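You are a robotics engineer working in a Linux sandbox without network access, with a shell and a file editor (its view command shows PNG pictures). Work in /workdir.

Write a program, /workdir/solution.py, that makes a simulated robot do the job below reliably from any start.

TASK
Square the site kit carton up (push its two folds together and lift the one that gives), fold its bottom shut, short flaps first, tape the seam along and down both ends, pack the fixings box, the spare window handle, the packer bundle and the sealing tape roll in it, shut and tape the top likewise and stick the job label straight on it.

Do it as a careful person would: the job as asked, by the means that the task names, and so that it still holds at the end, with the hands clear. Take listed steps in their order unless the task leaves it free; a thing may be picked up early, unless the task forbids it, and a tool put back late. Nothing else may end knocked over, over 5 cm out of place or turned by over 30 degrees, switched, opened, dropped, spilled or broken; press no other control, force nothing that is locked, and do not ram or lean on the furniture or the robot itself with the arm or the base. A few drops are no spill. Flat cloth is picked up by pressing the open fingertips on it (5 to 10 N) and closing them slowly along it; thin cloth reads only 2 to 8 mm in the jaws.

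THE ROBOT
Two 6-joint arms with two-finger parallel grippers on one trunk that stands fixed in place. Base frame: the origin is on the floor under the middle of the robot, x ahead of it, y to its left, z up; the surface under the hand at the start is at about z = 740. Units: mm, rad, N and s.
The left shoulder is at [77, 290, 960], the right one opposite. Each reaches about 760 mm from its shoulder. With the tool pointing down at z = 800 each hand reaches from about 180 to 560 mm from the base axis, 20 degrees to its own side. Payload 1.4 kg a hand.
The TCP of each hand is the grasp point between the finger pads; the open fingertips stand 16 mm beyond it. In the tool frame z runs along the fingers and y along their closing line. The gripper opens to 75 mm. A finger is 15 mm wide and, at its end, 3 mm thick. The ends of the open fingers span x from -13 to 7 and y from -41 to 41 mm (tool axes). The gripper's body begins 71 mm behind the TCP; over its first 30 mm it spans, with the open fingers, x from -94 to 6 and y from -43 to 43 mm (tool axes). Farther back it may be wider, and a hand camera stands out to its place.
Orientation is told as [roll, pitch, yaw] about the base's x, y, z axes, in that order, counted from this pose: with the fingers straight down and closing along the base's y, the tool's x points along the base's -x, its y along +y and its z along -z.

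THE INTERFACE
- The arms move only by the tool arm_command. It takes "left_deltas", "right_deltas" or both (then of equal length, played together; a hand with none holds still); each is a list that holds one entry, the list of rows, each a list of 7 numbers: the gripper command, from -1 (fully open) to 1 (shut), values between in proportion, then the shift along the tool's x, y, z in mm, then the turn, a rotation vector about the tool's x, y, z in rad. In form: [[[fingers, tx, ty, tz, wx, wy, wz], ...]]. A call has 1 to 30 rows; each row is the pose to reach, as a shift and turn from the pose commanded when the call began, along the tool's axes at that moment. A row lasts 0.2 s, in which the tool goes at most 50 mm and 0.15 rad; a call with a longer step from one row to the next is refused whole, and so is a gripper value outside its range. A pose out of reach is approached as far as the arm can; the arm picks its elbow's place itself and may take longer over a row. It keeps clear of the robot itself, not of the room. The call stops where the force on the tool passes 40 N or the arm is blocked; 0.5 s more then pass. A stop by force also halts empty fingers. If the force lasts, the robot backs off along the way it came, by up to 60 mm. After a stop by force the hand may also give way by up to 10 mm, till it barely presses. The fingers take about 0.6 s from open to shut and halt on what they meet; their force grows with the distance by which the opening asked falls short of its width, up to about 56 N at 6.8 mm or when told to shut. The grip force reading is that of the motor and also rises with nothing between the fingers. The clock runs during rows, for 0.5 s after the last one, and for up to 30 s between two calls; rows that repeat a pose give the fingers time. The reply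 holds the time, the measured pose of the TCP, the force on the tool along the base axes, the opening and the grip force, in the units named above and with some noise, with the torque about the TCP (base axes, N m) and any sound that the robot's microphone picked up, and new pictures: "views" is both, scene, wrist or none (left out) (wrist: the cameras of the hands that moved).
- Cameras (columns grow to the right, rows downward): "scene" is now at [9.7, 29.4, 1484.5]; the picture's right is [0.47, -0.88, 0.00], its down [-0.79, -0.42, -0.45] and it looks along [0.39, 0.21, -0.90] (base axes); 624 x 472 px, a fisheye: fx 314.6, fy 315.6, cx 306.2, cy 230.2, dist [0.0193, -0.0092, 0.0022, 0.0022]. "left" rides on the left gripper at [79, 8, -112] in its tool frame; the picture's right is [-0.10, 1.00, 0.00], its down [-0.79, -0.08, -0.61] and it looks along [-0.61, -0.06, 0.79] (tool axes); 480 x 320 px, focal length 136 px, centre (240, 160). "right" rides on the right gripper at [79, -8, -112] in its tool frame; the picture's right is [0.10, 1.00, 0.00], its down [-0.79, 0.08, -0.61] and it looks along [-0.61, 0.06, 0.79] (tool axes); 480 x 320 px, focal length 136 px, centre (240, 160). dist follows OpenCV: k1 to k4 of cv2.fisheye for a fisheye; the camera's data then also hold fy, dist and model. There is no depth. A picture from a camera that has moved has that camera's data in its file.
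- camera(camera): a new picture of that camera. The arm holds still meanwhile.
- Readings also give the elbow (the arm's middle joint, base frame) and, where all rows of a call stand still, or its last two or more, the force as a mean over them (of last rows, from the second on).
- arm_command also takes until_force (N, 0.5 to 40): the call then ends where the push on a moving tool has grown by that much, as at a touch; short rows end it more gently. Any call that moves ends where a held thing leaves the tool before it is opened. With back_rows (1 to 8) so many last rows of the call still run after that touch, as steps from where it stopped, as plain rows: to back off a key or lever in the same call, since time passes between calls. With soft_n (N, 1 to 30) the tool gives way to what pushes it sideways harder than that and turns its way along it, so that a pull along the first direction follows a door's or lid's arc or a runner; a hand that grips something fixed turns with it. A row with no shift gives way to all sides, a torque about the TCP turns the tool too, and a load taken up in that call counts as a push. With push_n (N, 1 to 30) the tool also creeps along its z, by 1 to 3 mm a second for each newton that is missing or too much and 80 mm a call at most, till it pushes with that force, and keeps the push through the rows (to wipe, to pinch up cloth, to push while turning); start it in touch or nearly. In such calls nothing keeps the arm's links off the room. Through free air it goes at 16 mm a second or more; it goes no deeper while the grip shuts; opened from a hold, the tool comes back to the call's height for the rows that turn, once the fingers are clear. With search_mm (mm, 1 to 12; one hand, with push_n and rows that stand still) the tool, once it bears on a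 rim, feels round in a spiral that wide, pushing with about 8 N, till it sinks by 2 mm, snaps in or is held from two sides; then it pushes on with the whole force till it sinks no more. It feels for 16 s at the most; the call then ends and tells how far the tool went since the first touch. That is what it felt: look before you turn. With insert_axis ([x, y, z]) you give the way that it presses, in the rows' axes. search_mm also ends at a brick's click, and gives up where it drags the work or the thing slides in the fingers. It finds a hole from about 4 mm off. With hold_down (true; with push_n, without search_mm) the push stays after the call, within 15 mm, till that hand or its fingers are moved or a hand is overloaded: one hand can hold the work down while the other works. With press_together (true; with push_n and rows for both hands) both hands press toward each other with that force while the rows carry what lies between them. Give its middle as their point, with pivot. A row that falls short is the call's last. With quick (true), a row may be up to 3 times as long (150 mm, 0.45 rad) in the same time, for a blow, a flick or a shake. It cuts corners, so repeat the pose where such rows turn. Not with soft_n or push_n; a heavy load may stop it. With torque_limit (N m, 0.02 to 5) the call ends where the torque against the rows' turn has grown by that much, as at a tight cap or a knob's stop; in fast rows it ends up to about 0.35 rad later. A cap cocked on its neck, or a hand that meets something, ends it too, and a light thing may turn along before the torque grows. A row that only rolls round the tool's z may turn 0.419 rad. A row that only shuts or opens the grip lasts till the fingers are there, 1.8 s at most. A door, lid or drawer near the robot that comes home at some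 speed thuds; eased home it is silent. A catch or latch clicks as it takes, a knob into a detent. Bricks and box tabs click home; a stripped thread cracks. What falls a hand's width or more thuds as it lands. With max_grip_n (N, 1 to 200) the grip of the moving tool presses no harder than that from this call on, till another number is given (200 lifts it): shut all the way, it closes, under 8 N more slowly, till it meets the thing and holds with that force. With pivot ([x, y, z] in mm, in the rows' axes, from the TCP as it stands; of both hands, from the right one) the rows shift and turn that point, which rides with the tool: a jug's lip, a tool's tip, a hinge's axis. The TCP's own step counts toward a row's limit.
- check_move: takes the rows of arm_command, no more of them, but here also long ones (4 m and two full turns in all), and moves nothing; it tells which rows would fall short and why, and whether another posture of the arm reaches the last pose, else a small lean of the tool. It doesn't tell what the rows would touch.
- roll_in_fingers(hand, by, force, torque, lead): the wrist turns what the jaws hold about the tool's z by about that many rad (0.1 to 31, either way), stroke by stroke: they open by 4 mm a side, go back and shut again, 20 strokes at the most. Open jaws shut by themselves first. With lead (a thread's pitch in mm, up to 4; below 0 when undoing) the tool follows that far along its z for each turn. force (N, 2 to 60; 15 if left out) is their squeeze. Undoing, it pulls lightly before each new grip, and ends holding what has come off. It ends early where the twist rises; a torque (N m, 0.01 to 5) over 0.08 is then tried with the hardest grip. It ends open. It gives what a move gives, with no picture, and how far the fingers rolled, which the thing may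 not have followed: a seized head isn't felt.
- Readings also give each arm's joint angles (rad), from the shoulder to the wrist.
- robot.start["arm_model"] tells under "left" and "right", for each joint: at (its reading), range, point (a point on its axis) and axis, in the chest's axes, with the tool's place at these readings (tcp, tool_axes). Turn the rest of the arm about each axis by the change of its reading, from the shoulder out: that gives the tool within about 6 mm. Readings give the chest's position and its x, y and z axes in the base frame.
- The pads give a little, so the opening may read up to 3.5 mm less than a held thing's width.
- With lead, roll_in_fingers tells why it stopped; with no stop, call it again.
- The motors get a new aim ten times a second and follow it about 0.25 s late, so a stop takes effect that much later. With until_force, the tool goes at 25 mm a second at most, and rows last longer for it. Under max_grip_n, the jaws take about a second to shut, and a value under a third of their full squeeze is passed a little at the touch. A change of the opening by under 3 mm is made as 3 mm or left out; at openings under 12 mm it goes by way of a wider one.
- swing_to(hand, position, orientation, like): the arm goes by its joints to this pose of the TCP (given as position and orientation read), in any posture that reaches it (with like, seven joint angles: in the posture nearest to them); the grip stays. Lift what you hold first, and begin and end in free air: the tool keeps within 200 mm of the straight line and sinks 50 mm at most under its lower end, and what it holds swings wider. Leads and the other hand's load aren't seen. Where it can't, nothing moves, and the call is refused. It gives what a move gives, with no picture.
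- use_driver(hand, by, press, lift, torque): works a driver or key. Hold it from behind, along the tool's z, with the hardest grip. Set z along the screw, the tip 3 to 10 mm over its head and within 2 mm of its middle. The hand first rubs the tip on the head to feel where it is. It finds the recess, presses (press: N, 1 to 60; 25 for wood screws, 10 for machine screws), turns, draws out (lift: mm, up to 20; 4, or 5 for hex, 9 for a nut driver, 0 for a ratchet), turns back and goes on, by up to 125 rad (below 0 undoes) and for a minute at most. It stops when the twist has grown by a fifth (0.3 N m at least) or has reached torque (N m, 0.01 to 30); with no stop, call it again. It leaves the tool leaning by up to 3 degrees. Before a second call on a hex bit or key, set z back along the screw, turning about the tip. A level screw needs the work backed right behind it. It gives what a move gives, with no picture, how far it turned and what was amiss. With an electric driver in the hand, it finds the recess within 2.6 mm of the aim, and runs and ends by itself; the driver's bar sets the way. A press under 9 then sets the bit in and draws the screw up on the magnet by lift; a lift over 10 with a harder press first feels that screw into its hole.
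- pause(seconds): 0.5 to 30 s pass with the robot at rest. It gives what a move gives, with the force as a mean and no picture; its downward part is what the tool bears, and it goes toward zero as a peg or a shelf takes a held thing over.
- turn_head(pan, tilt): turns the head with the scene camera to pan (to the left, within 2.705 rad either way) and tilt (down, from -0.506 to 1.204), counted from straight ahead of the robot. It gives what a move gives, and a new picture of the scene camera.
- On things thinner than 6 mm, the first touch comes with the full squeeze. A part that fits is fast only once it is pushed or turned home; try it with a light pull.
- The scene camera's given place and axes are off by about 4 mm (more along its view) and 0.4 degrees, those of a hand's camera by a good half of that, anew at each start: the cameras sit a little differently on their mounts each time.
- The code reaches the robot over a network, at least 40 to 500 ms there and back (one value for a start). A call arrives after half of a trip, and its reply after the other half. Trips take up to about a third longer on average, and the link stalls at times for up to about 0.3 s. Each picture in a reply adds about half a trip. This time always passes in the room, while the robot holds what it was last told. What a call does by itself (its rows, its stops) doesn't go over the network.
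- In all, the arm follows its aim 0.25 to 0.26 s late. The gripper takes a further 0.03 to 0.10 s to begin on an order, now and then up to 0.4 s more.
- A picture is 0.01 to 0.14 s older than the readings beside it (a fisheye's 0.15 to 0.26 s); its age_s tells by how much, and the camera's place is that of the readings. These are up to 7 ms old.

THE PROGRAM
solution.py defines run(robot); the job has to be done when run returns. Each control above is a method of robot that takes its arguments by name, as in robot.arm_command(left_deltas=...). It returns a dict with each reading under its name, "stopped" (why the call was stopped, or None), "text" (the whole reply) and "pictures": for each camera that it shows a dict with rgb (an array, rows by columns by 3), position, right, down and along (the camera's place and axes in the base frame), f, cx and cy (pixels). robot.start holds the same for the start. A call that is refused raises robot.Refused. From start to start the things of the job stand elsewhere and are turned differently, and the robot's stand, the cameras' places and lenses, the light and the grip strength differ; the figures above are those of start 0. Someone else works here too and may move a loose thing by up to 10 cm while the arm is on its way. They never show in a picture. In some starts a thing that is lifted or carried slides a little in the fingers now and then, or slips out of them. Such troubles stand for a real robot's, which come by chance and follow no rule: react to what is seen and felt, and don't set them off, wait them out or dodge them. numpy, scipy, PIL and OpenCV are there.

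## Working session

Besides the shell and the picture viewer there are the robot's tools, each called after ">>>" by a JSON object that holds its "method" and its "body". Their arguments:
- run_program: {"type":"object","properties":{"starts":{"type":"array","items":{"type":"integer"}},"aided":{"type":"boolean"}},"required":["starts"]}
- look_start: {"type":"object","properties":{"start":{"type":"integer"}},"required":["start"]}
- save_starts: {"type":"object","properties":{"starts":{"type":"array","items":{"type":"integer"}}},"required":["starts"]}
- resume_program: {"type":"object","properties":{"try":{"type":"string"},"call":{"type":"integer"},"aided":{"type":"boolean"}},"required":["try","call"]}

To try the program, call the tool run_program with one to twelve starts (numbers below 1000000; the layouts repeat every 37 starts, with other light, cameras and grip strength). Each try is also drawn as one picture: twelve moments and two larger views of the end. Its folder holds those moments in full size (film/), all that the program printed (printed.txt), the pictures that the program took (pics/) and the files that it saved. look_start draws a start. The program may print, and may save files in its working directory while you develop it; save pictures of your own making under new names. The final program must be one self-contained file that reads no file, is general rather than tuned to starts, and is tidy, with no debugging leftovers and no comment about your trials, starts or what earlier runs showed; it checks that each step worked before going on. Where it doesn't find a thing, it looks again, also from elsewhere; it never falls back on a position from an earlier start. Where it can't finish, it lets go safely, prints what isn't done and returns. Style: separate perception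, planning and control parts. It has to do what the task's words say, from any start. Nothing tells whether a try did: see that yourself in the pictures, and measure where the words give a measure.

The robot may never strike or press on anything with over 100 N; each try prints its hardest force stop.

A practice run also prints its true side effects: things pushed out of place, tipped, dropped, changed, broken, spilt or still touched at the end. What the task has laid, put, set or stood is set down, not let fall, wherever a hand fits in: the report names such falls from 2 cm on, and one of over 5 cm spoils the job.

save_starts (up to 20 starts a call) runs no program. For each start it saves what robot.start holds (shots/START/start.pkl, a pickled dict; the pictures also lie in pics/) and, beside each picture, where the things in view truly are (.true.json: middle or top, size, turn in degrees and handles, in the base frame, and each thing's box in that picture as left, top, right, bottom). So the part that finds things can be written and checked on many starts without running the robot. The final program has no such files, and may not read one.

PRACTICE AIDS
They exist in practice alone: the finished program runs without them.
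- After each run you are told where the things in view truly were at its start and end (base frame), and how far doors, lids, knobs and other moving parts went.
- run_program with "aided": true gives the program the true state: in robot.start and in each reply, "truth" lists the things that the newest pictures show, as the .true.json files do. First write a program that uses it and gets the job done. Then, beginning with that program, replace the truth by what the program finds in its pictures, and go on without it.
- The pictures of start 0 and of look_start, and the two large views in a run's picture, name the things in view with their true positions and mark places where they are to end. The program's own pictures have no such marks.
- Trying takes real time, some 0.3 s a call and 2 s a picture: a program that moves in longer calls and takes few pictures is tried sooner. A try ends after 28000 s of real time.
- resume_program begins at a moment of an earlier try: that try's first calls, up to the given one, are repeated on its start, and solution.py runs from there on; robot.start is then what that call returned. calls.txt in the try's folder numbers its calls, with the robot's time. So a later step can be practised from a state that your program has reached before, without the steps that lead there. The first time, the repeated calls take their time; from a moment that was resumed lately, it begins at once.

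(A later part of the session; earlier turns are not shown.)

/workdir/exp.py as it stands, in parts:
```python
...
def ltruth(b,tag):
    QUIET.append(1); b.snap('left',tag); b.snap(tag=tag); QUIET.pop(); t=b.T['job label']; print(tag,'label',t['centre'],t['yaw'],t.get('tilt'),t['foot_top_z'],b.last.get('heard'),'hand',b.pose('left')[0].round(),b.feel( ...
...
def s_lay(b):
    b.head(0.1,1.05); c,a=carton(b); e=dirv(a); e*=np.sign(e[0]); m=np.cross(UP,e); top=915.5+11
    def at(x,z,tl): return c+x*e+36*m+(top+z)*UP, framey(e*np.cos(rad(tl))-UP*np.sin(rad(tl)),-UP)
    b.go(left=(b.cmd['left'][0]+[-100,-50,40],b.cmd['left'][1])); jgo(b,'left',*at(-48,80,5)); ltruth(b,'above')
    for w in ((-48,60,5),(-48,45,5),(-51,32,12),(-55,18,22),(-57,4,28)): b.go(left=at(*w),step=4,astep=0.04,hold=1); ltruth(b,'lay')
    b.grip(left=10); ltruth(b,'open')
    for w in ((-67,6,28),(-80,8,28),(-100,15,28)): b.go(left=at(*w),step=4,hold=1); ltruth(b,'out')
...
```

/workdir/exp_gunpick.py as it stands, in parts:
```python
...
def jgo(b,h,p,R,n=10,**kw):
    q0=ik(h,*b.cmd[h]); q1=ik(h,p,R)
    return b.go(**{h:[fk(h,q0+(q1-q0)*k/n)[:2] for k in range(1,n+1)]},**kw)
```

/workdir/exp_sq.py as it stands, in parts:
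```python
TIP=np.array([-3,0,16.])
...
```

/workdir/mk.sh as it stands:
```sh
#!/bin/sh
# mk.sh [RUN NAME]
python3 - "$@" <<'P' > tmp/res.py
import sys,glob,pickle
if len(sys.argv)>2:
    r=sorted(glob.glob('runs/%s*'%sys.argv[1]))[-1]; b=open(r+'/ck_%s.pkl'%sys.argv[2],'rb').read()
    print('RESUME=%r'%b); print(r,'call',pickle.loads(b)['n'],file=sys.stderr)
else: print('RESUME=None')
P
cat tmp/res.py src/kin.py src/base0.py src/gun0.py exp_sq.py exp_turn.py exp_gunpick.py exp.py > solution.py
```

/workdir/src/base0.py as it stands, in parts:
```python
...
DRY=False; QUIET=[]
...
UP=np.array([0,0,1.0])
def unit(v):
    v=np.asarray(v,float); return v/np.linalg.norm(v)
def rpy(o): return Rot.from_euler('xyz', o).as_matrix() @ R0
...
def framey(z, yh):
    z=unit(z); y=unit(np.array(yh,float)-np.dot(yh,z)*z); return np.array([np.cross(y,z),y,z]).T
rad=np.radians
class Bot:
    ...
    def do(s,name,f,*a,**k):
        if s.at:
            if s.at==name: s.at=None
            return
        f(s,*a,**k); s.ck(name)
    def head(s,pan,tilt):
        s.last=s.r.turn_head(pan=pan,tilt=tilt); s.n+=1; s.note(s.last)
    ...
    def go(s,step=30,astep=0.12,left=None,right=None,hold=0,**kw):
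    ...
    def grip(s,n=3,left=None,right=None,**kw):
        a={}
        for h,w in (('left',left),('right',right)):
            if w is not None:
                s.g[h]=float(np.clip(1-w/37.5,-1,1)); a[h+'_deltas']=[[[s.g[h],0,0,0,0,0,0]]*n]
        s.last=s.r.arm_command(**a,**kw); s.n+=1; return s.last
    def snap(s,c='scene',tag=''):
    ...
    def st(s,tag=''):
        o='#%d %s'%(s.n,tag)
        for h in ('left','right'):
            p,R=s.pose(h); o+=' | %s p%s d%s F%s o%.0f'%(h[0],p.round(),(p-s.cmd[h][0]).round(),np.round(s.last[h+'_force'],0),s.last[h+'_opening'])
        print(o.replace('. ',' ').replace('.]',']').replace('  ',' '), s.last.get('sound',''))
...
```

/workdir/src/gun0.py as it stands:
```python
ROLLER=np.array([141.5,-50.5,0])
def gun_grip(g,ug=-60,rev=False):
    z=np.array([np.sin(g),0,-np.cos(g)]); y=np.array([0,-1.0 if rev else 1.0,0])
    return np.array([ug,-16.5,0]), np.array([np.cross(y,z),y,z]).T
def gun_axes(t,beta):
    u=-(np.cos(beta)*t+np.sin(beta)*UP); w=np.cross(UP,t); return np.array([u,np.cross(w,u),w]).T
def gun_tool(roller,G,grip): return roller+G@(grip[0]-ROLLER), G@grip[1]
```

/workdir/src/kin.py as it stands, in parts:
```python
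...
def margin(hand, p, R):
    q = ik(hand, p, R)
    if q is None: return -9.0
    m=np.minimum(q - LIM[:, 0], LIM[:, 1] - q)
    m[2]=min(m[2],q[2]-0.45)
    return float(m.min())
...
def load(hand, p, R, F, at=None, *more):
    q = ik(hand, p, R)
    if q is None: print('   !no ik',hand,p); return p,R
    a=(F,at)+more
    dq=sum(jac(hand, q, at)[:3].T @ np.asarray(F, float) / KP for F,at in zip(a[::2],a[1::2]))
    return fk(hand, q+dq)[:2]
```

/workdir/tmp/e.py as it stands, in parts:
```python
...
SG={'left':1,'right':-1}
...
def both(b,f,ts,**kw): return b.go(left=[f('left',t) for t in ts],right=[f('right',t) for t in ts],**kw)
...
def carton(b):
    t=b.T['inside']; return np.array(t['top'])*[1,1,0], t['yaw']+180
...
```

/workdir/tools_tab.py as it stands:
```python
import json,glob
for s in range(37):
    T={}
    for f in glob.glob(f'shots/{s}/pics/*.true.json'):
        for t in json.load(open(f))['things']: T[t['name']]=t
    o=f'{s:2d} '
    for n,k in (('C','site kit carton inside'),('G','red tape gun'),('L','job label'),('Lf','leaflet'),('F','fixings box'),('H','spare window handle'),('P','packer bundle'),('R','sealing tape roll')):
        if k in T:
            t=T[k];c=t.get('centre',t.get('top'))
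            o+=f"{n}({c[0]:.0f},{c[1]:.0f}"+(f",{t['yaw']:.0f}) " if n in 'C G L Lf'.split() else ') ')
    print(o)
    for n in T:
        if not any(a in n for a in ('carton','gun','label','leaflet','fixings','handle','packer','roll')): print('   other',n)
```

```bash
cd /workdir; cat exp.py
```

```text
def s_quarter(b):
    t=b.T['inside']; a=rad(t['yaw']); ex=np.array([np.cos(a),np.sin(a),0]); ey=np.cross(UP,ex)
    c=np.array(t['top'])+42*ey
    b.go(left=(np.array([380,250,950.]),rpy([-0.5,0,0])),right=(np.array([380,-250,980.]),rpy([0.5,0,0])))
    quarter(b,c,-ex,np.array([390,0,0.]),Y,864)
def s_creep(b):
    c,a=carton(b); e=dirv(a); zh=914; f=np.cross(e,UP)
    def at(h,phi,r=58,F=0,gap=0):
        s=SG[h]; a=rad(phi); n=np.cos(a)*s*e+np.sin(a)*UP; u=np.cos(a)*UP-np.sin(a)*s*e
        P=c*[1,1,0]+zh*UP+110*s*e+r*u+(5+gap)*n-20*f; tl=rad(np.interp(phi,[0,60,130,170],[50,35,18,5]))
        R=framey(-np.cos(tl)*UP-np.sin(tl)*s*e,e); return load(h,P-R@TIP,R,-F*n,P)
    both(b,lambda h,t:at(h,0,gap=25),[0]); b.st('ready')
    both(b,lambda h,t:at(h,t,F=min(3,t/15)),np.linspace(0,90,9),step=6); b.st('90'); b.snap(tag='90')
    for k in range(2): b.wait(15); b.st('held'); b.snap(tag='held')
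    both(b,lambda h,t:at(h,t,gap=15),[60,20],step=25); b.snap(tag='free'); b.wait(2); b.snap(tag='free'); b.wait(10); b.snap(tag='free')
    for ov,hold in ((135,0),(135,0),(135,30),(160,0)):
        both(b,lambda h,t:at(h,t,F=3),np.linspace(40,ov,9),step=6); b.st('%d'%ov); b.snap(tag='%d'%ov)
        if hold: b.wait(hold); b.st('held'); b.snap(tag='held')
        both(b,lambda h,t:at(h,t,gap=15),[100,70,40],step=25); b.snap(tag='free'); b.wait(2); b.snap(tag='free'); b.wait(10); b.snap(tag='free')
    print(b.last['left_position'],b.cmd['left'][0],b.guess('left')[0],b.cmd['right'][0],b.guess('right')[0])
    for k,v in b.T.items(): print(v)

def s_yaw(b):
    c0,a0=carton(b); a0=(a0%180); c1=np.array([412,0,0.]); a1=-12; ztop=988
    def at(t,up=0):
        c=c0+(c1-c0)*t; e=dirv(a0+(a1-a0)*t); n=np.cross(UP,e)
        R=framey(-UP*np.cos(rad(35))+e*np.sin(rad(35)),n); return c-77*n-70*e+(ztop-14+up)*UP,R
    b.go(left=(np.array([330,300,1000.]),rpy([-0.6,0,0])))
    b.grip(right=50); jgo(b,'right',*at(0,38)); b.go(right=at(0),step=10); b.st('over flap')
    b.grip(right=0,n=5,max_grip_n=20); b.st('pinched')
    b.go(right=[at(t,4) for t in np.linspace(0,1,9)]+[at(1,-3)],step=10,astep=0.07); b.st('yawed')
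    b.grip(right=50); b.go(right=at(1,38)); b.snap(tag='yawed')
def s_longs(b):
    if DRY: b.T['inside']=dict(top=[410,-10,906],yaw=-10)
    c,a=carton(b); e=dirv(a); e*=np.sign(e[0]); m=np.cross(UP,e); zh=914; b.v.update(c=c,e=e,m=m)
    def at(h,y,z,tl,F=0*UP,x=0):
        s=SG[h]; P=c+(zh+z)*UP+y*s*m+x*e; tl=rad(tl)
        R=framey(-np.cos(tl)*UP-np.sin(tl)*s*m+0.5*e,m); return load(h,P-R@TIP,R,-F[0]*s*m-F[2]*UP,P)
    b.grip(left=0,right=0,max_grip_n=200)
    X={'left':-20,'right':-20}; V=lambda a,c:np.array([a,0,c])
    both(b,lambda h,t:at(h,115,t,25,x=-20),[100,52]); b.st('ready')
    both(b,lambda h,t:at(h,t[0],52,t[1],V(t[2],0),-20),[(78,15,2),(65,15,6),(25,28,4)],step=5); b.st('broke'); b.snap(tag='broke')
    both(b,lambda h,t:at(h,t[0],t[1],35,V(t[2],4),-20+t[3]*(X[h]+20)),[(26,30,2,0.5),(22,6,0,1)],step=6); b.st('shut'); b.snap(tag='shut')
    b.wait(10)
    both(b,lambda h,t:at(h,t[0],t[1],35,x=X[h]),[(28,30),(40,62),(110,85)],step=8); b.snap(tag='free')
    b.go(left=(np.array([330,250,1000.]),rpy([-0.6,0,0])))
def hold(b,x,y,up=0,F=0,lean=87):
    c,e,m=(b.v[k] for k in 'cem'); P=c+x*e+y*m+(916+up)*UP
    R=frame(-UP*np.cos(rad(lean))-m*np.sin(rad(lean))+0.15*e,-UP); return load('left',P-R@[6,0,14],R,-F*UP,P+(40 if y<0 else 10)*m)
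def s_gun(b):
    b.head(-0.6,1.0)
    jgo(b,'right',np.array([300,-330,980.]),rpy([0,0,-0.3])); b.snap()
    b.T['red tape gun']=dict(centre=[494,-465,769],yaw=3)
    t=b.T['red tape gun']; c=np.array(t['centre']); G=yawm(rad(t['yaw'])); print(c,t['yaw'])
    def tool(c,G,grip,up=0,W=0): return load('right',c+G@grip[0]+up*UP,G@grip[1],W*UP,c+G@[15,0,0]+up*UP)
    g1=gun_grip(rad(25),-65); b.grip(right=70)
    b.go(right=tool(c,G,g1,80)); b.go(right=tool(c,G,g1,-5),step=10); b.grip(right=0,n=4); b.st('gripped')
    c2=c+[-90,10,0]; az=np.arctan2(c2[1]+300-100,c2[0]-60-60)
    G2=yawm(az+rad(82)); print('turn to',np.degrees(az)+82)
    b.go(right=[tool(c,G,g1,0,5),tool(c,G,g1,25,5),tool(c2,G2,g1,25,5),tool(c2,G2,g1,0,5),tool(c2,G2,g1,-5,0)],step=10,astep=0.08); b.st('turned')
    b.grip(right=70); b.go(right=tool(c2,G2,g1,110)); b.snap()
    if DRY or 1: b.T['red tape gun']=dict(centre=c2,yaw=np.degrees(az)+82)
    t=b.T['red tape gun']; c=np.array(t['centre']); G=yawm(rad(t['yaw'])); print(c,t['yaw'])
    g2=gun_grip(rad(15),-55,True); p,R=tool(c,G,g2,110); print(ik('right',p,R))
    jgo(b,'right',p,R)
    b.go(right=tool(c,G,g2,-5),step=10); b.grip(right=0,n=4); b.st('gripped'); b.snap('right','held')
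    b.go(right=[tool(c,G,g2,0,5),tool(c,G,g2,150,5)],step=15); b.st('lifted'); b.v['grip']=g2
def gun(b,s,h,beta,F=0*UP,y=0):
    c,e,m=(b.v[k] for k in 'cem'); t=-e; G=gun_axes(t,rad(beta)); P=c+s*t+h*UP+y*m+b.v.get('off',0)
    p,R=gun_tool(P,G,b.v['grip']); return load('right',p,R,F,P,5*UP,P+G@([15,0,0]-ROLLER))
def guntruth(b):
    b.snap(); t=b.T['red tape gun']; p,R=b.pose('right'); G=R@b.v['grip'][1].T
    print('  gun',t['centre'],t.get('yaw'),t.get('tilt'),t.get('handles'),'model',p-G@b.v['grip'][0],p+G@([-94,-16.5,0]-b.v['grip'][0]),'roller',p+G@(ROLLER-b.v['grip'][0]))
def s_hold(b):
    b.head(-0.1,1.0); c,a=carton(b); e=dirv(a); e*=np.sign(e[0]); b.v.update(c=c,e=e,m=np.cross(UP,e))
    b.grip(left=0); b.go(left=[hold(b,20,80,up=75),hold(b,20,-28,up=65)]); b.snap('left','above')
    b.go(left=[hold(b,20,-28,up=20,F=4),hold(b,20,-25,F=18)],step=6); b.st('held'); b.snap('left','held'); b.snap(tag='held')
    c,a=carton(b); e=dirv(a); e*=np.sign(e[0]); b.v.update(c=c,e=e,m=np.cross(UP,e))
def s_ready(b):
    jgo(b,'right',*gun(b,-150,950,60,y=-90),n=14); b.st('side'); guntruth(b)
    pass
def roller(b):
    p,R=b.pose('right'); G=R@b.v['grip'][1].T; c,e,m=(b.v[k] for k in 'cem'); P=p+G@(ROLLER-b.v['grip'][0]); t=-e
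    return np.array([(P-c)@t,(P-c)@m,P[2]]),np.degrees(np.arctan2(-G[2,0],-G[:,0]@t)),np.degrees(np.arcsin(G[2,2])),np.degrees(np.arcsin(G[:,2]@t))
def push(b):
    p,R=b.pose('right'); G=R@b.v['grip'][1].T; c,e,m=(b.v[k] for k in 'cem'); at=lambda x:p+G@(x-b.v['grip'][0])
    F=b.feel('right',at(ROLLER),5*UP,at(np.array([15,0,0]))); return np.array([-F@e,F@m,F[2]])
def servo(b,s,h,beta,a=None,N=0,tag=''):
    "a: 0 first wall, 90 top, 180 second wall"
    c,e,m=(b.v[k] for k in 'cem'); B=np.array([-e,m,UP]).T
    F=np.zeros(3)
    if a is not None:
        a=rad(a); n=np.array([np.cos(a),0,-np.sin(a)]); t=np.array([np.sin(a),0,np.cos(a)])
        b.v['T']=T=np.clip(0.5*b.v.get('T',0)+0.5*push(b)@t,0,12); F=N*n+T*t
    b.v['y']=y=np.clip(b.v.get('y',0)-0.4*roller(b)[0][1],-25,25) if tag!='seek' else 0
    b.go(right=gun(b,s,h,beta,B@F,y),step=5,astep=0.04)
    r=roller(b); print('  #%d %s aim %.0f %.0f b%.0f | at'%(b.n,tag,s,h,beta),r[0].round(),'b%.0f roll%.0f yaw%.0f'%r[1:],'push',push(b).round(1),'L',b.pose('left')[0].round(),b.last.get('heard',''))
    return r[0]
def s_first(b):
    s=-160
    while s<-80:
        s+=8; r=servo(b,s,868,88,tag='seek')
        if push(b)[0]>1.0 or DRY: break
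    r=servo(b,r[0],868,88,0,4,'press'); s0=r[0]; b.v['s0']=s0
    h=868
    while h<950 and r[0]<s0+11: h+=6; r=servo(b,s0+max(0,r[0]-s0),h,88,0,3.5,'up')
    guntruth(b); b.v['h0']=h0=r[2]-2
    for k in range(4): r=servo(b,s0+24+8*k,h0,85,90,3+k,'top')
    guntruth(b)
def s_side(b):
    b.go(left=[hold(b,20,-28,up=12),hold(b,10,55,up=12)],step=10); b.snap(tag='released')
    b.go(left=hold(b,10,50,F=18),step=6); b.st('side'); b.snap(tag='side'); b.snap('left','side')
def s_along(b):
    s=b.v['s0']+48; s1=b.v['s0']+227+12
    while s<s1-30:
        s+=15; r=servo(b,s,b.v['h0'],np.interp(s,[-90,-40,60],[83,75,48]),90,6,'along')
    guntruth(b); b.snap('left','along')
def s_second(b):
    s0=b.v['s0']; s1=s0+251; h0=b.v['h0']; s=100; r=roller(b)[0]
    while s<s1-18: s+=6; r=servo(b,s,h0,45,90,3,'over')
    for a in (110,135,160,180): r=servo(b,s1-12+10*np.sin(rad(a)-np.pi/2),h0-12+10*np.cos(rad(a)-np.pi/2),45,tag='corner')
    h=h0-12
    for N in (0.5,1,2,3,3,3,3): h-=7; r=servo(b,s1,h,45,180,N,'down')
    guntruth(b); b.v.update(s1=s1,h1=h)
def s_cut(b):
    for be in (50,55,60,65,70,75): r=servo(b,b.v['s1'],b.v['h1'],be,180,3,'tilt')
    guntruth(b)
    for k in range(1,12):
        r=servo(b,b.v['s1']+8*k,b.v['h1']-2*k,70,tag='pull')
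    guntruth(b)
    b.go(right=gun(b,b.v['s1']+30,b.v['h1']+20,50,y=-160),step=15);b.snap(); b.snap('left')
def look(b,h,eye,at,roll):
    "put the wrist camera at eye, looking at a point"
    best=None
    for r,v in [(r,v) for r in np.arange(-180,180,15) for v in ([-.15,0,1],[0,.7,1],[0,-.7,1],[-.5,1,1],[-.5,-1,1],[-1,1.6,1],[-1,-1.6,1])]:
        Rc=frame(np.array(at,float)-eye,-UP)@rot([0,0,rad(r)]); R=Rc@frame(v,[1,0,0]).T; p=eye-R@[79,0,-112]; m=margin(h,p,R)
        if p[2]>950 and (best is None or m>best[0]): best=(m,p,R)
    print('look',best[0]); jgo(b,h,*best[1:]); b.snap(h,'look')
def s_look(b):
    b.go(left=hold(b,10,55,up=60)); b.snap()
    c,e,m=(b.v[k] for k in 'cem')
    look(b,'left',c-260*e+150*m+1020*UP,c-113*e+890*UP,0)
    look(b,'left',c+130*m+1150*UP,c+890*UP,0)
def put(b,s,h,beta,y=0,F=0*UP,free=(1,1,1),tol=None,tag='',n=8):
    c,e,m=(b.v[k] for k in 'cem'); B=np.array([-e,m,UP]).T
    for k in range(n):
        tr=b.v.setdefault('trim',np.zeros(3))
        b.go(right=gun(b,s+tr[0],h+tr[2],beta,B@F,y+tr[1]),step=6,astep=0.04,hold=1)
        r=roller(b); err=([s,y,h]-r[0])*np.array(free); b.v['trim']=tr+np.clip(0.6*err,-6,6)
        print('  #%d %s aim %.0f %.0f %.0f b%.0f | at'%(b.n,tag,s,y,h,beta),r[0].round(1),'b%.0f r%.0f y%.0f'%r[1:],'tr',tr.round(),'F',push(b).round(1),b.last.get('heard',''))
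        if tol is None or np.abs(err).max()<tol or DRY: break
    return r[0]
S_,Z_=np.array([1.0,0,0]),np.array([0,0,1.0])
def touch(b,P,beta,d,step,far=60):
    P=np.array(P,float); fr=1-np.abs(d); P=P+8*d; r=put(b,P[0],P[2],beta,free=fr,tag='touch'); slow=0
    for k in range(int(far/step)):
        P=P+step*d; r2=put(b,P[0],P[2],beta,free=fr,tag='touch'); slow=slow+1 if (r2-r)@d<0.3*step else 0; r=r2
        if slow>=2 or (DRY and k>2): break
    return r
def press(b,s,h,beta,d,Ns=(2,4.5,7)):
    for N in Ns: r=put(b,s,h,beta,F=N*d,free=1-np.abs(d),tag='press')
def s_first(b):
    put(b,-140,955,78); put(b,-85,950,85,tag='over',tol=3); h0=touch(b,[-85,0,950],85,-Z_,3)[2]; b.v['h0']=h0
    put(b,-85,h0+15,85); put(b,-150,h0+15,85); put(b,-150,h0-60,88,tol=3)
    s0=touch(b,[-150,0,h0-60],88,S_,5)[0]; b.v['s0']=s0
    press(b,s0,h0-60,88,S_); guntruth(b)
    for h in (-50,-40,-32,-25,-20): put(b,s0,h0+h,88,F=7*S_,free=(0,1,1),tag='up')
    press(b,s0,h0-20,88,S_,(3,0))
    put(b,s0-4,h0+4,86); put(b,s0+20,h0+4,85,tol=2)
    press(b,s0+20,h0,85,-Z_); guntruth(b)
    for s in (32,48): put(b,s0+s,h0,84,F=-7*Z_,free=(1,1,0),tag='top')
def s_along(b):
    s0,h0=b.v['s0'],b.v['h0']
    for s in (70,95,120,145,170,195,212,223,229): r=put(b,s0+s,h0,np.interp(s,[48,180],[84,43]),F=-7*Z_,free=(1,1,0),tag='along')
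    h0=b.v['h0']=r[2]
def s_second(b):
    s0,h0=b.v['s0'],b.v['h0']
    press(b,s0+229,h0,43,-Z_,(3,0)); put(b,s0+262,h0+2,43); put(b,s0+272,h0-20,43,tol=2)
    s1=touch(b,[s0+272,0,h0-20],43,-S_,4)[0]; b.v['s1']=s1
    press(b,s1,h0-21,43,-S_,(1.5,3,5,7)); guntruth(b)
    for h in (-30,-40,-50,-60): put(b,s1,h0+h,43,F=-7*S_,free=(0,1,1),tag='down')
def s_cut(b):
    s1,h0=b.v['s1'],b.v['h0']
    for be in (48,53,58,63,68):
        put(b,s1,h0-60,be,F=-5*S_,free=(0,1,1),tag='tilt')
        if 'snap' in str(b.last.get('heard')): break
    press(b,s1,h0-60,be,-S_,(2,0)); put(b,s1+30,h0-50,50); put(b,s1+30,h0-50,50,y=-70); b.snap()
    b.go(left=hold(b,10,55,up=60)); c,e,m=(b.v[k] for k in 'cem')
    look(b,'left',c-230*e+130*m+1000*UP,c-113*e+890*UP,0)
    look(b,'left',c+130*m+1150*UP,c+890*UP,0)
    look(b,'left',c+190*e+130*m+980*UP,c+113*e+890*UP,0)
def s_park(b):
    c=np.array([494,-465,769.])+[-90,10,0]; az=np.arctan2(c[1]+300-100,c[0]-60-60); G=yawm(az+rad(82)); g=b.v['grip']
    tool=lambda up,W:load('right',c+G@g[0]+up*UP,G@g[1],W*UP,c+G@[15,0,0]+up*UP)
    b.go(right=[gun(b,165,960,40,y=-40),gun(b,0,990,50,y=-60),gun(b,-140,960,60,y=-130)]); jgo(b,'right',*tool(150,5),n=14)
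    b.go(right=[tool(0,5),tool(-5,0)],step=10); b.grip(right=70); b.go(right=tool(110,0)); jgo(b,'right',np.array([300,-330,980.]),rpy([0,0,-0.3])); b.snap()
def lab(b,x,z=0,tilt=10,y=0,side=1):
    c,a=b.v['lab']; f=dirv(a+90); return c+x*f+y*np.cross(UP,f)+z*UP, framey(f*np.cos(rad(tilt))-UP*np.sin(rad(tilt)),side*UP)
def s_peek(b):
    t=b.T['job label']; b.v['lab']=(np.array(t['centre']),t['yaw']); print(t,b.T['label feeder'])
    b.grip(left=40); b.go(left=(np.array([450,260,1000.]),rpy([0,-0.6,0]))); jgo(b,'left',*lab(b,-120,60,20,side=-1)); b.snap('left','high')
    b.go(left=lab(b,-100,0,10,side=-1),hold=1); b.snap('left','level'); b.st('level')
    b.go(left=lab(b,-55,0,10,side=-1),hold=1,step=8); b.snap('left','in'); b.st('in')
def ltruth(b,tag):
    QUIET.append(1); b.snap('left',tag); b.snap(tag=tag); QUIET.pop(); t=b.T['job label']; print(tag,'label',t['centre'],t['yaw'],t.get('tilt'),t['foot_top_z'],b.last.get('heard'),'hand',b.pose('left')[0].round(),b.feel('left',b.pose('left')[0]).round(1),'carton',b.T['inside']['top'])
def s_pinch(b):
    b.head(0.2,0.9)
    b.go(left=lab(b,-57,14,10,side=-1),hold=1,step=8); b.grip(left=16); ltruth(b,'ready')
    b.grip(left=0,n=5); ltruth(b,'pinched')
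    b.go(left=lab(b,-57,30,10,side=-1),hold=1,step=4); ltruth(b,'up')
    b.go(left=lab(b,-50,60,10,side=-1),hold=1,step=4); ltruth(b,'up')
    b.go(left=lab(b,-50,110,10,side=-1),hold=1,step=6); ltruth(b,'up')
    b.go(left=lab(b,-150,160,10,side=-1),hold=1,step=12); ltruth(b,'free')
def s_lay(b):
    b.head(0.1,1.05); c,a=carton(b); e=dirv(a); e*=np.sign(e[0]); m=np.cross(UP,e); top=915.5+11
    def at(x,z,tl): return c+x*e+36*m+(top+z)*UP, framey(e*np.cos(rad(tl))-UP*np.sin(rad(tl)),-UP)
    b.go(left=(b.cmd['left'][0]+[-100,-50,40],b.cmd['left'][1])); jgo(b,'left',*at(-48,80,5)); ltruth(b,'above')
    for w in ((-48,60,5),(-48,45,5),(-51,32,12),(-55,18,22),(-57,4,28)): b.go(left=at(*w),step=4,astep=0.04,hold=1); ltruth(b,'lay')
    b.grip(left=10); ltruth(b,'open')
    for w in ((-67,6,28),(-80,8,28),(-100,15,28)): b.go(left=at(*w),step=4,hold=1); ltruth(b,'out')
def run(robot):
    b=Bot(robot)
    b.do('square',square,log=False); b.do('quarter',s_quarter); b.do('creep',s_creep); b.do('yaw',s_yaw); b.do('longs',s_longs)
    b.do('gun',s_gun); b.do('hold',s_hold); b.do('ready',s_ready); b.do('first',s_first); b.do('side',s_side); b.do('along',s_along); b.do('second',s_second); b.do('cut',s_cut)
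    b.do('park',s_park); b.do('peek',s_peek); b.do('pinch',s_pinch); b.do('lay',s_lay)
```

```bash
cd /workdir; python3 tools_tab.py; ls runs | tail -3; ls runs/045_start3; cat dry.py; cat sheet.py; cat tmp/v.py tmp/hd.py
```

```text
 0 C(445,-188,-76) L(600,109,-117) F(465,310) H(479,86) P(347,34) R(350,180) 
 1 C(439,-61,-103) L(602,171,-109) Lf(733,-158,-88) F(315,66) H(502,311) P(262,224) R(438,157) 
 2 C(446,-278,-106) G(433,-625,9) L(633,48,-55) F(452,-3) H(436,196) P(585,-119) R(341,-33) 
 3 C(413,-34,-91) L(707,185,-100) F(391,160) H(500,365) P(597,163) R(398,319) 
 4 C(485,-124,-83) L(600,111,-115) F(346,26) H(453,103) P(586,239) R(355,289) 
 5 C(341,-257,-77) L(581,73,-110) F(411,-39) H(551,-175) P(267,79) R(445,69) 
 6 C(514,-186,-104) L(594,171,-68) F(438,247) H(557,12) P(428,18) R(490,125) 
 7 C(460,-277,26) L(657,30,-87) F(514,23) H(380,291) P(509,171) R(374,71) 
 8 C(359,-296,-66) L(550,-71,-103) F(409,-76) H(449,60) P(594,82) R(363,79) 
 9 C(507,-156,-129) L(556,97,-97) F(407,90) H(600,-23) P(315,175) R(403,255) 
10 C(446,-152,-85) G(502,-504,-4) L(698,167,-103) F(413,76) H(538,229) P(565,47) R(409,235) 
11 C(478,-283,-66) L(729,16,-62) F(587,-21) H(540,174) P(417,-29) R(417,115) 
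12 C(422,-291,-80) L(617,-18,-89) F(353,-49) H(605,141) P(340,84) R(458,164) 
13 C(438,-119,-60) L(727,244,-87) F(555,131) H(620,258) P(521,229) R(451,398) 
14 C(350,-210,-88) L(563,73,-97) F(288,57) H(444,104) P(366,273) R(319,155) 
15 C(482,-200,-98) L(720,67,-84) F(602,-21) H(582,172) P(460,80) R(412,233) 
16 C(407,-292,-68) L(619,101,-106) F(353,-41) H(483,122) P(363,88) R(363,216) 
17 C(488,-125,-90) L(710,130,-90) F(417,210) H(568,223) P(736,14) R(606,68) 
18 C(355,-163,-91) L(627,83,-70) F(430,22) H(491,172) P(329,70) R(330,231) 
19 C(436,-133,-83) G(415,-460,-4) L(583,152,-63) F(320,32) H(341,286) P(444,168) R(317,154) 
20 C(388,-150,-91) L(560,130,-90) F(305,65) H(461,121) P(321,136) R(362,244) 
21 C(379,-74,-81) L(567,182,-75) F(409,126) H(474,331) P(291,135) R(282,337) 
22 C(404,-285,-71) L(673,-56,-81) F(371,-84) H(510,2) P(537,137) R(367,29) 
23 C(385,-230,-99) L(617,25,-98) F(346,15) H(506,10) P(319,144) R(459,134) 
24 C(468,-187,-79) L(635,47,-68) F(340,43) H(470,42) P(404,283) R(388,173) 
25 C(388,-225,-90) L(610,30,-90) F(394,-49) H(614,134) P(505,-9) R(490,152) 
26 C(309,-253,-87) G(509,-669,1) L(580,52,-72) F(439,176) H(550,-176) P(347,26) R(256,152) 
27 C(388,-275,-90) G(469,-686,10) L(610,-20,-90) F(316,-111) H(496,-62) P(561,93) R(442,109) 
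28 C(431,-185,-128) L(580,21,-94) F(412,-11) H(592,187) P(449,184) R(348,73) 
29 C(370,-260,-107) L(601,-63,-71) F(479,-46) H(545,111) P(376,198) R(390,93) 
30 C(508,-74,-116) L(690,172,-94) F(410,75) H(502,243) P(427,175) R(541,153) 
31 C(387,-312,7) G(474,-513,22) L(545,13,-91) F(289,47) H(406,17) P(365,251) R(484,147) 
32 C(438,-275,-90) L(660,-20,-90) F(364,-96) H(568,81) P(670,-123) R(416,151) 
33 C(523,-228,-125) L(686,85,-93) F(427,-51) H(541,84) P(570,174) R(413,70) 
34 C(470,-203,-99) L(614,51,-117) F(433,-46) H(487,315) P(481,87) R(597,198) 
35 C(430,-234,-84) G(391,-570,5) L(599,43,-57) F(257,-43) H(475,5) P(390,11) R(311,131) 
36 C(389,-84,-75) L(702,170,-82) Lf(748,-181,-83) F(395,102) H(598,130) P(472,272) R(393,210) 
043_start3
044_start3
045_start3
calls.txt
ck_lay.pkl
film
film.png
log.pkl
pics
printed.txt
solution.py
#!/usr/bin/env python3
"""dry run of solution.py with an ideal robot (needs RESUME)"""
import sys,os,numpy as np
G={}; exec(open('solution.py').read(),G); os.makedirs('tmp/dry',exist_ok=True); os.chdir('tmp/dry')
import pickle; G['DRY']=True
d=pickle.loads(G['RESUME'])
class Fake:
    class Refused(Exception): pass
    def __init__(s): s.P=dict(d['cmd']); s.start=s.rep()
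    def rep(s,**k):
        r=dict(stopped=None,pictures={c:{} for c in('scene','left','right')},truth=[])
        for h,(p,R) in s.P.items(): r.update({h+'_position':p,h+'_orientation':G['to_rpy'](R),h+'_force':np.zeros(3),h+'_torque':np.zeros(3),h+'_opening':0,h+'_joint angles':np.insert(G['ik'](h,p,R),2,0)})
        return r
    def arm_command(s,**k):
        for h in s.P:
            if h+'_deltas' in k:
                r=np.array(k[h+'_deltas'][0][-1]); p,R=s.P[h]; s.P[h]=(p+R@r[1:4],R@G['rot'](r[4:]))
        return s.rep()
    camera=pause=turn_head=lambda s,**k:s.rep()
G['Bot'].st=lambda s,tag='':print('-',tag)
G['Bot'].snap=lambda s,*a,**k:None
G['run'](Fake())
#!/usr/bin/env python3
"""sheet.py run cols scale sel [crop]  -- log.pkl pictures; sel like 0,2,5-8 or tags"""
import sys,pickle,glob
from PIL import Image, ImageDraw
run=sorted(glob.glob('runs/%s*'%sys.argv[1]))[-1] if sys.argv[1]!='last' else sorted(glob.glob('runs/*'))[-1]
L=pickle.load(open(run+'/log.pkl','rb')); cols=int(sys.argv[2]); sc=float(sys.argv[3])
idx=[]
for a in sys.argv[4].split(','):
    if a=='all': idx+=range(len(L))
    elif a.isdigit(): idx.append(int(a))
    elif a[0].isdigit() and '-' in a: x,y=a.split('-'); idx+=range(int(x),min(len(L),int(y)+1))
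    else: idx+=[i for i,e in enumerate(L) if e['tag'].startswith(a)]
crop=tuple(map(int,sys.argv[5].split(','))) if len(sys.argv)>5 else (150,60,510,330)
W,H=int((crop[2]-crop[0])*sc),int((crop[3]-crop[1])*sc)
M=Image.new('RGB',(W*min(cols,len(idx)),H*(-(-len(idx)//cols))))
for k,i in enumerate(idx):
    im=Image.fromarray(L[i]['pic']['rgb'])
    if L[i]['cam']=='scene': im=im.crop(crop).resize((W,H),Image.LANCZOS)
    else:
        im=im.crop((60,0,420,int(360*H/W))).rotate(180).resize((W,H),Image.LANCZOS)
    ImageDraw.Draw(im).text((2,2),'%d %s'%(i,L[i]['tag']),fill=(255,0,255))
    M.paste(im,(k%cols*W,k//cols*H))
M.save('tmp/m.png')
"""v.py RUN sel scale x0,y0,x1,y1 [cols] : raw crops"""
import sys; exec(open('/workdir/tmp/hd.py').read())
L=LOG(sys.argv[1]); sc=float(sys.argv[3]); x0,y0,x1,y1=map(int,sys.argv[4].split(',')); idx=[]
for a in sys.argv[2].split(','):
    idx+=[int(a)] if a.lstrip('-').isdigit() else [i for i,e in enumerate(L) if e['cam']==a or e['tag']==a]
cols=int(sys.argv[5]) if len(sys.argv)>5 else len(idx); ims=[]
for i in idx:
    im=cv2.resize(L[i]['pic']['rgb'][y0:y1,x0:x1],None,fx=sc,fy=sc,interpolation=cv2.INTER_CUBIC); cv2.putText(im,'%d %s'%(i,L[i]['tag']),(2,12),0,.45,(255,0,255),1); ims.append(im)
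while len(ims)%cols: ims.append(ims[0]*0)
Image.fromarray(np.vstack([np.hstack(ims[i:i+cols]) for i in range(0,len(ims),cols)])).save('/workdir/tmp/m.png')
import pickle, numpy as np, cv2, sys, glob
from PIL import Image
sys.path.insert(0,'/workdir/src'); RESUME=None
from cam import Cam
exec(open('/workdir/src/kin.py').read()); exec(open('/workdir/src/base0.py').read())
def LOG(r): return pickle.load(open(sorted(glob.glob('/workdir/runs/%s*'%r))[-1]+'/log.pkl','rb'))
```

View /workdir/start0/pics/000_scene.png

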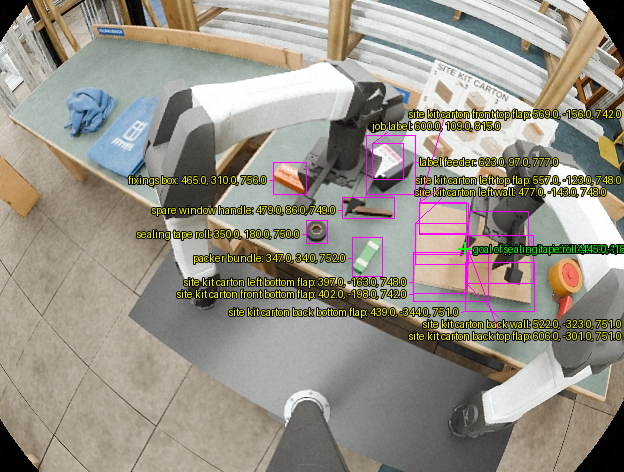

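```bash
cd /workdir; tail -25 runs/045_start3/printed.txt | cut -c1-200; grep -E "held|free|^#.* (90|135|160) " runs/025_start3/printed.txt | grep scene | cut -c1-120 | tail -24
cat > tmp/a.py <<'E'
exec(open('/workdir/tmp/hd.py').read())
def dirv(d): return np.array([np.cos(rad(d)),np.sin(rad(d)),0])
for top in (845,926):
  for c,a in (((410,0),-4),((390,0),-10),((390,-100),-10),((390,60),0),((390,0),-25)):
    for h in ('left','right'):
      o=''
      for side in (1,-1):
        for y in (33,-33):
          e=dirv(a); m=np.cross(UP,e); ms=[]
          for x,z,tl in ((-48,80,5),(-48,45,5),(-57,4,28),(-100,15,28)):
            p=np.r_[c,0]+x*e+y*m+(top+z)*UP; R=framey(e*np.cos(rad(tl))-UP*np.sin(rad(tl)),side*UP); ms.append(margin(h,p,R))
          o+=' s%+d y%+d %.2f'%(side,y,min(ms))
      print(top,c,a,h,o)
E
python3 tmp/a.py
```

```text
above label [418.0, 40.0, 973.0] -95.0 25 [949.0, 997.0] None hand [ 364.   38. 1007.] [-1.9  1.2  1. ] carton [409.0, 1.0, 906.0]
lay label [418.0, 40.0, 955.0] -94.0 25 [931.0, 979.0] None hand [364.  38. 988.] [-0.5  0.5  0.6] carton [409.0, 1.0, 906.0]
lay label [418.0, 40.0, 940.0] -94.0 24 [917.0, 964.0] None hand [364.  38. 974.] [-0.6  0.5  0.7] carton [409.0, 1.0, 906.0]
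lay label [415.0, 45.0, 930.0] -94.0 16 [914.0, 945.0] None hand [360.  43. 953.] [ 1.6 -1.1 -0.5] carton [409.0, 1.0, 906.0]
lay label [409.0, 43.0, 925.0] -95.0 8 [913.0, 936.0] None hand [355.  43. 942.] [ 2.3 -1.2 -1.8] carton [408.0, 1.0, 906.0]
   !margin left -0.02 [354.65  40.89 930.5 ]
lay label [411.0, 39.0, 925.0] -96.0 5 [914.0, 936.0] None hand [359.  39. 942.] [-2.5  1.5 -1. ] carton [411.0, -3.0, 906.0]
open label [410.0, 40.0, 922.0] -94.0 7 [914.0, 931.0] None hand [359.  38. 942.] [-2.   1.1 -1.1] carton [411.0, -3.0, 906.0]
   !margin left -0.04 [344.67  41.59 932.5 ]
   NOTE left hand out of reach, approached as far as the arm can row 1 (row 1: joint 6 at its end (1 is at the shoulder); short by 5.0 mm and 0.017 rad)
out label [410.0, 40.0, 922.0] -94.0 7 [914.0, 931.0] None hand [359.  38. 942.] [ 1.   0.2 -0.7] carton [411.0, -3.0, 906.0]
   !margin left -0.08 [331.71  42.49 934.5 ]
   NOTE left hand out of reach, approached as far as the arm can row 4 (row 4: joint 6 at its end (1 is at the shoulder); short by 6.0 mm and 0.017 rad)
out label [409.0, 41.0, 922.0] -94.0 7 [914.0, 931.0] None hand [355.  40. 942.] [-1.1  0.6 -0.9] carton [410.0, -2.0, 906.0]
   !margin left -0.15 [311.75  43.89 941.5 ]
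   NOTE left hand out of reach, approached as far as the arm can row 3 (row 3: joint 6 at its end (1 is at the shoulder); short by 6.0 mm and 0.017 rad)
out label [408.0, 42.0, 922.0] -94.0 6 [914.0, 930.0] None hand [350.  41. 942.] [-2.2  1.   0.1] carton [409.0, -1.0, 906.0]
== ck lay 284
#26 free [scene] in[398.   0. 906.]/-89 lbf=1 lw=88 fbf=1 ftf=1
#29 90 [scene] in[398.   1. 906.]/-89 lbf=83 rbf=79 lw=87 fbf=1 ftf=1
#31 held [scene] in[398.   1. 906.]/-89 lbf=83 rbf=80 lw=87 fbf=1 ftf=1
#33 held [scene] in[398.   1. 906.]/-89 lbf=84 rbf=81 lw=87 fbf=1 ftf=1
#35 free [scene] in[399.   1. 906.]/-89 lbf=49 rbf=47 lw=87 fbf=1 ftf=1
#37 free [scene] in[399.   1. 906.]/-89 lbf=49 rbf=47 lw=87 fbf=1 ftf=1
#39 free [scene] in[399.   1. 906.]/-89 lbf=49 rbf=47 lw=87 fbf=1 ftf=1
#41 135 [scene] in[400.   2. 906.]/-89 lbf=131 rbf=126 lw=87
#43 free [scene] in[400.   2. 906.]/-89 rbf=65 lbf=78 lw=87
#45 free [scene] in[400.   2. 906.]/-89 rbf=65 lbf=78 lw=87
#47 free [scene] in[400.   2. 906.]/-89 rbf=65 lbf=78 lw=87
#49 135 [scene] in[401.   2. 906.]/-89 lbf=131 rbf=129 lw=87 btf=1
#51 free [scene] in[401.   2. 906.]/-89 rbf=69 lbf=81 lw=87 btf=1
#53 free [scene] in[401.   2. 906.]/-89 rbf=69 lbf=81 lw=87 btf=1
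#55 free [scene] in[401.   2. 906.]/-89 rbf=69 lbf=81 lw=87 btf=1
#57 135 [scene] in[401.   3. 906.]/-89 lbf=132 rbf=132 lw=87 btf=1
#59 held [scene] in[401.   3. 906.]/-89 lbf=132 rbf=133 lw=87 btf=1
#61 free [scene] in[401.   3. 906.]/-89 lbf=85 rbf=80 lw=87
#63 free [scene] in[401.   3. 906.]/-89 lbf=85 rbf=80 lw=87
#65 free [scene] in[401.   3. 906.]/-89 lbf=85 rbf=80 lw=87
#67 160 [scene] in[402.   3. 906.]/-88 lbf=158 lw=87 btf=1
#69 free [scene] in[400.   3. 906.]/-89 lbf=97 rbf=97 lw=87
#71 free [scene] in[400.   3. 906.]/-89 lbf=97 rbf=97 lw=87
#73 free [scene] in[400.   3. 906.]/-89 lbf=97 rbf=97 lw=87
845 (410, 0) -4 left  s+1 y+33 0.16 s+1 y-33 0.38 s-1 y+33 -0.16 s-1 y-33 -0.30
845 (410, 0) -4 right  s+1 y+33 -0.58 s+1 y-33 -0.47 s-1 y+33 0.26 s-1 y-33 0.31
845 (390, 0) -10 left  s+1 y+33 0.04 s+1 y-33 0.26 s-1 y+33 -0.28 s-1 y-33 -0.20
845 (390, 0) -10 right  s+1 y+33 -0.92 s+1 y-33 -0.88 s-1 y+33 0.13 s-1 y-33 0.15
845 (390, -100) -10 left  s+1 y+33 0.37 s+1 y-33 0.39 s-1 y+33 -0.20 s-1 y-33 -0.31
845 (390, -100) -10 right  s+1 y+33 -0.72 s+1 y-33 -0.60 s-1 y+33 0.21 s-1 y-33 0.17
845 (390, 60) 0 left  s+1 y+33 0.03 s+1 y-33 0.28 s-1 y+33 -0.39 s-1 y-33 -0.42
845 (390, 60) 0 right  s+1 y+33 -0.61 s+1 y-33 -0.52 s-1 y+33 0.24 s-1 y-33 0.28
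845 (390, 0) -25 left  s+1 y+33 -0.19 s+1 y-33 -0.01 s-1 y+33 -0.38 s-1 y-33 -0.24
845 (390, 0) -25 right  s+1 y+33 -0.92 s+1 y-33 -0.88 s-1 y+33 -9.00 s-1 y-33 -0.22
926 (410, 0) -4 left  s+1 y+33 0.47 s+1 y-33 0.39 s-1 y+33 -0.16 s-1 y-33 -0.30
926 (410, 0) -4 right  s+1 y+33 -0.58 s+1 y-33 -0.47 s-1 y+33 0.26 s-1 y-33 0.31
926 (390, 0) -10 left  s+1 y+33 0.43 s+1 y-33 0.45 s-1 y+33 -0.04 s-1 y-33 -0.20
926 (390, 0) -10 right  s+1 y+33 -0.92 s+1 y-33 -0.88 s-1 y+33 0.13 s-1 y-33 0.15
926 (390, -100) -10 left  s+1 y+33 0.45 s+1 y-33 0.39 s-1 y+33 -0.20 s-1 y-33 -0.31
926 (390, -100) -10 right  s+1 y+33 -0.72 s+1 y-33 -0.60 s-1 y+33 0.21 s-1 y-33 0.26
926 (390, 60) 0 left  s+1 y+33 0.41 s+1 y-33 0.33 s-1 y+33 -0.26 s-1 y-33 -0.42
926 (390, 60) 0 right  s+1 y+33 -0.61 s+1 y-33 -0.52 s-1 y+33 0.24 s-1 y-33 0.28
926 (390, 0) -25 left  s+1 y+33 0.29 s+1 y-33 0.38 s-1 y+33 0.18 s-1 y-33 0.18
926 (390, 0) -25 right  s+1 y+33 -0.92 s+1 y-33 -0.88 s-1 y+33 -9.00 s-1 y-33 -0.44
```

```bash
cd /workdir; python3 - <<'E'
s=open('exp.py').read()
s=s.replace("side=-1","side=1")
i=s.index("def s_lay(b):"); 
s=s[:i]+'''def s_lay(b):
    b.head(0.1,1.05); c,a=carton(b); e=dirv(a); e*=np.sign(e[0]); m=np.cross(UP,e); top=915.5+11; b.v.update(c=c,e=e,m=m)
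    def at(x,z,tl): return c+x*e+33*m+(top+z)*UP, framey(e*np.cos(rad(tl))-UP*np.sin(rad(tl)),UP)
    b.go(left=(b.cmd['left'][0]+[-100,-50,40],b.cmd['left'][1])); jgo(b,'left',*at(-48,80,5)); ltruth(b,'above')
    for w in ((-48,45,5),(-51,30,12),(-55,16,20),(-57,8,24)): b.go(left=at(*w),step=4,astep=0.04,hold=1)
    ltruth(b,'lay')
def s_rel(b):
    c,e,m=(b.v[k] for k in 'cem'); top=915.5+11
    def at(x,z,tl): return c+x*e+33*m+(top+z)*UP, framey(e*np.cos(rad(tl))-UP*np.sin(rad(tl)),UP)
    def pr(x,z,F=0,y=35):
        P=c+x*e+y*m+(915.5+z)*UP; R=framey(-UP+0.7*m+0.1*e,e); return load('right',P-R@TIP,R,-F*UP,P)
    b.grip(right=0); jgo(b,'right',*pr(35,60,y=-60)); b.go(right=[pr(35,20),pr(35,0,6)],step=6,hold=1); ltruth(b,'press'); b.st()
    b.grip(left=8); ltruth(b,'open')
    for w in ((-65,10,24),(-75,12,24),(-90,18,24),(-110,40,24)): b.go(left=at(*w),step=3,hold=1); ltruth(b,'out')
    b.go(left=(np.array([300,250,1000.]),rpy([0,-0.6,0])))
    b.go(right=[pr(35,0,5),pr(-50,0,5),pr(-50,20)],step=6,hold=1); ltruth(b,'wiped')
    b.go(right=pr(-50,60,y=-150)); ltruth(b,'done'); print(b.T['job label'])
def s_flip(b):
    if not DRY: b.head(0,1.05)
    c,a=carton(b); e=dirv(a); e*=np.sign(e[0]); m=np.cross(UP,e)
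    b.grip(left=0,right=0); b.go(left=(np.array([380,250,980.]),rpy([-0.5,0,0])),right=(np.array([380,-250,980.]),rpy([0.5,0,0])))
    def clamp(h,c,e,p,out=0,F=0):
        s=SG[h]; f=np.cross(e,UP); d=np.cos(p)*f-np.sin(p)*UP; R=framey(-s*e+d,e); P=c+s*(78.5+out)*e
        return load(h,P-R@TIP,R,-s*F*e,P)
    def turn(c0,e0,c1,e1,zs,F=7):
        both(b,lambda h,t:clamp(h,c0+t*UP,e0,rad(35),40),[80,0]); b.st('beside')
        both(b,lambda h,t:clamp(h,c0,e0,rad(35),0,F),[0],step=5); b.st('squeeze'); b.snap(tag='squeeze')
        def at(h,t):
            c=c0+(c1-c0)*t; c[2]=np.interp(t,[0,.2,.5,.8,1],[c0[2],*zs,c1[2]])
            return clamp(h,c,unit(e0+(e1-e0)*t),rad(np.interp(t,[0,0.1,0.9,1],[35,35,125,125])),0,F)
        both(b,at,np.linspace(0,.5,6),step=10,astep=0.06); b.snap(tag='mid')
        both(b,at,np.linspace(.5,1,6),step=10,astep=0.06); b.st('down'); b.snap(tag='down')
        both(b,lambda h,t:clamp(h,c1,e1,rad(125),25),[0],step=6)
        both(b,lambda h,t:clamp(h,c1+t[0]*UP,e1,rad(t[1]),60),[(0,120),(60,80)]); b.snap(tag='free')
    turn(c+864*UP,m,np.array([400,0,853.5]),Y,(905,920,895))
    c=np.array(b.T['inside']['top']); print(b.T['inside'])
    turn(np.array([400,0,853.5]),Y,np.array([400,0,791.5]),Y,(895,895,850))
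def run(robot):
    b=Bot(robot)
    b.do('square',square,log=False); b.do('quarter',s_quarter); b.do('creep',s_creep); b.do('yaw',s_yaw); b.do('longs',s_longs)
    b.do('gun',s_gun); b.do('hold',s_hold); b.do('ready',s_ready); b.do('first',s_first); b.do('side',s_side); b.do('along',s_along); b.do('second',s_second); b.do('cut',s_cut)
    b.do('park',s_park); b.do('peek',s_peek); b.do('pinch',s_pinch); b.do('lay',s_lay); b.do('rel',s_rel); b.do('flip',s_flip)
'''
open('exp.py','w').write(s)
E
./mk.sh 043 park; ./dry.py 2>&1 | grep -B1 -E '!|Error|error' | cut -c1-150 | head -30
```

```text
== ck lay 244
   !margin right -0.21 [430.5   10.04 892.01]
--
out label [707.0, 185.0, 815.0] -100.0 0 [814.0, 816.0] None hand [302.  42. 967.] [ 0. -0.  0.] carton [409.0, 1.0, 906.0]
   !margin right -0.34 [359.79  32.82 950.28]
wiped label [707.0, 185.0, 815.0] -100.0 0 [814.0, 816.0] None hand [ 300.  250. 1000.] [ 0. -0. -0.] carton [409.0, 1.0, 906.0]
   !margin right -0.28 [ 346.89 -151.73  990.28]runs/043_start3 call 224
```

```bash
cd /workdir; sed -i 's/R=framey(-UP+0.7\*m+0.1\*e,e)/R=framey(-UP+0.7*m+0.1*e,m)/' exp.py; ./mk.sh 043 park; ./dry.py 2>&1 | grep -B1 -E '!|Error|error' | cut -c1-150 | head -30
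```

```text
runs/043_start3 call 224
```

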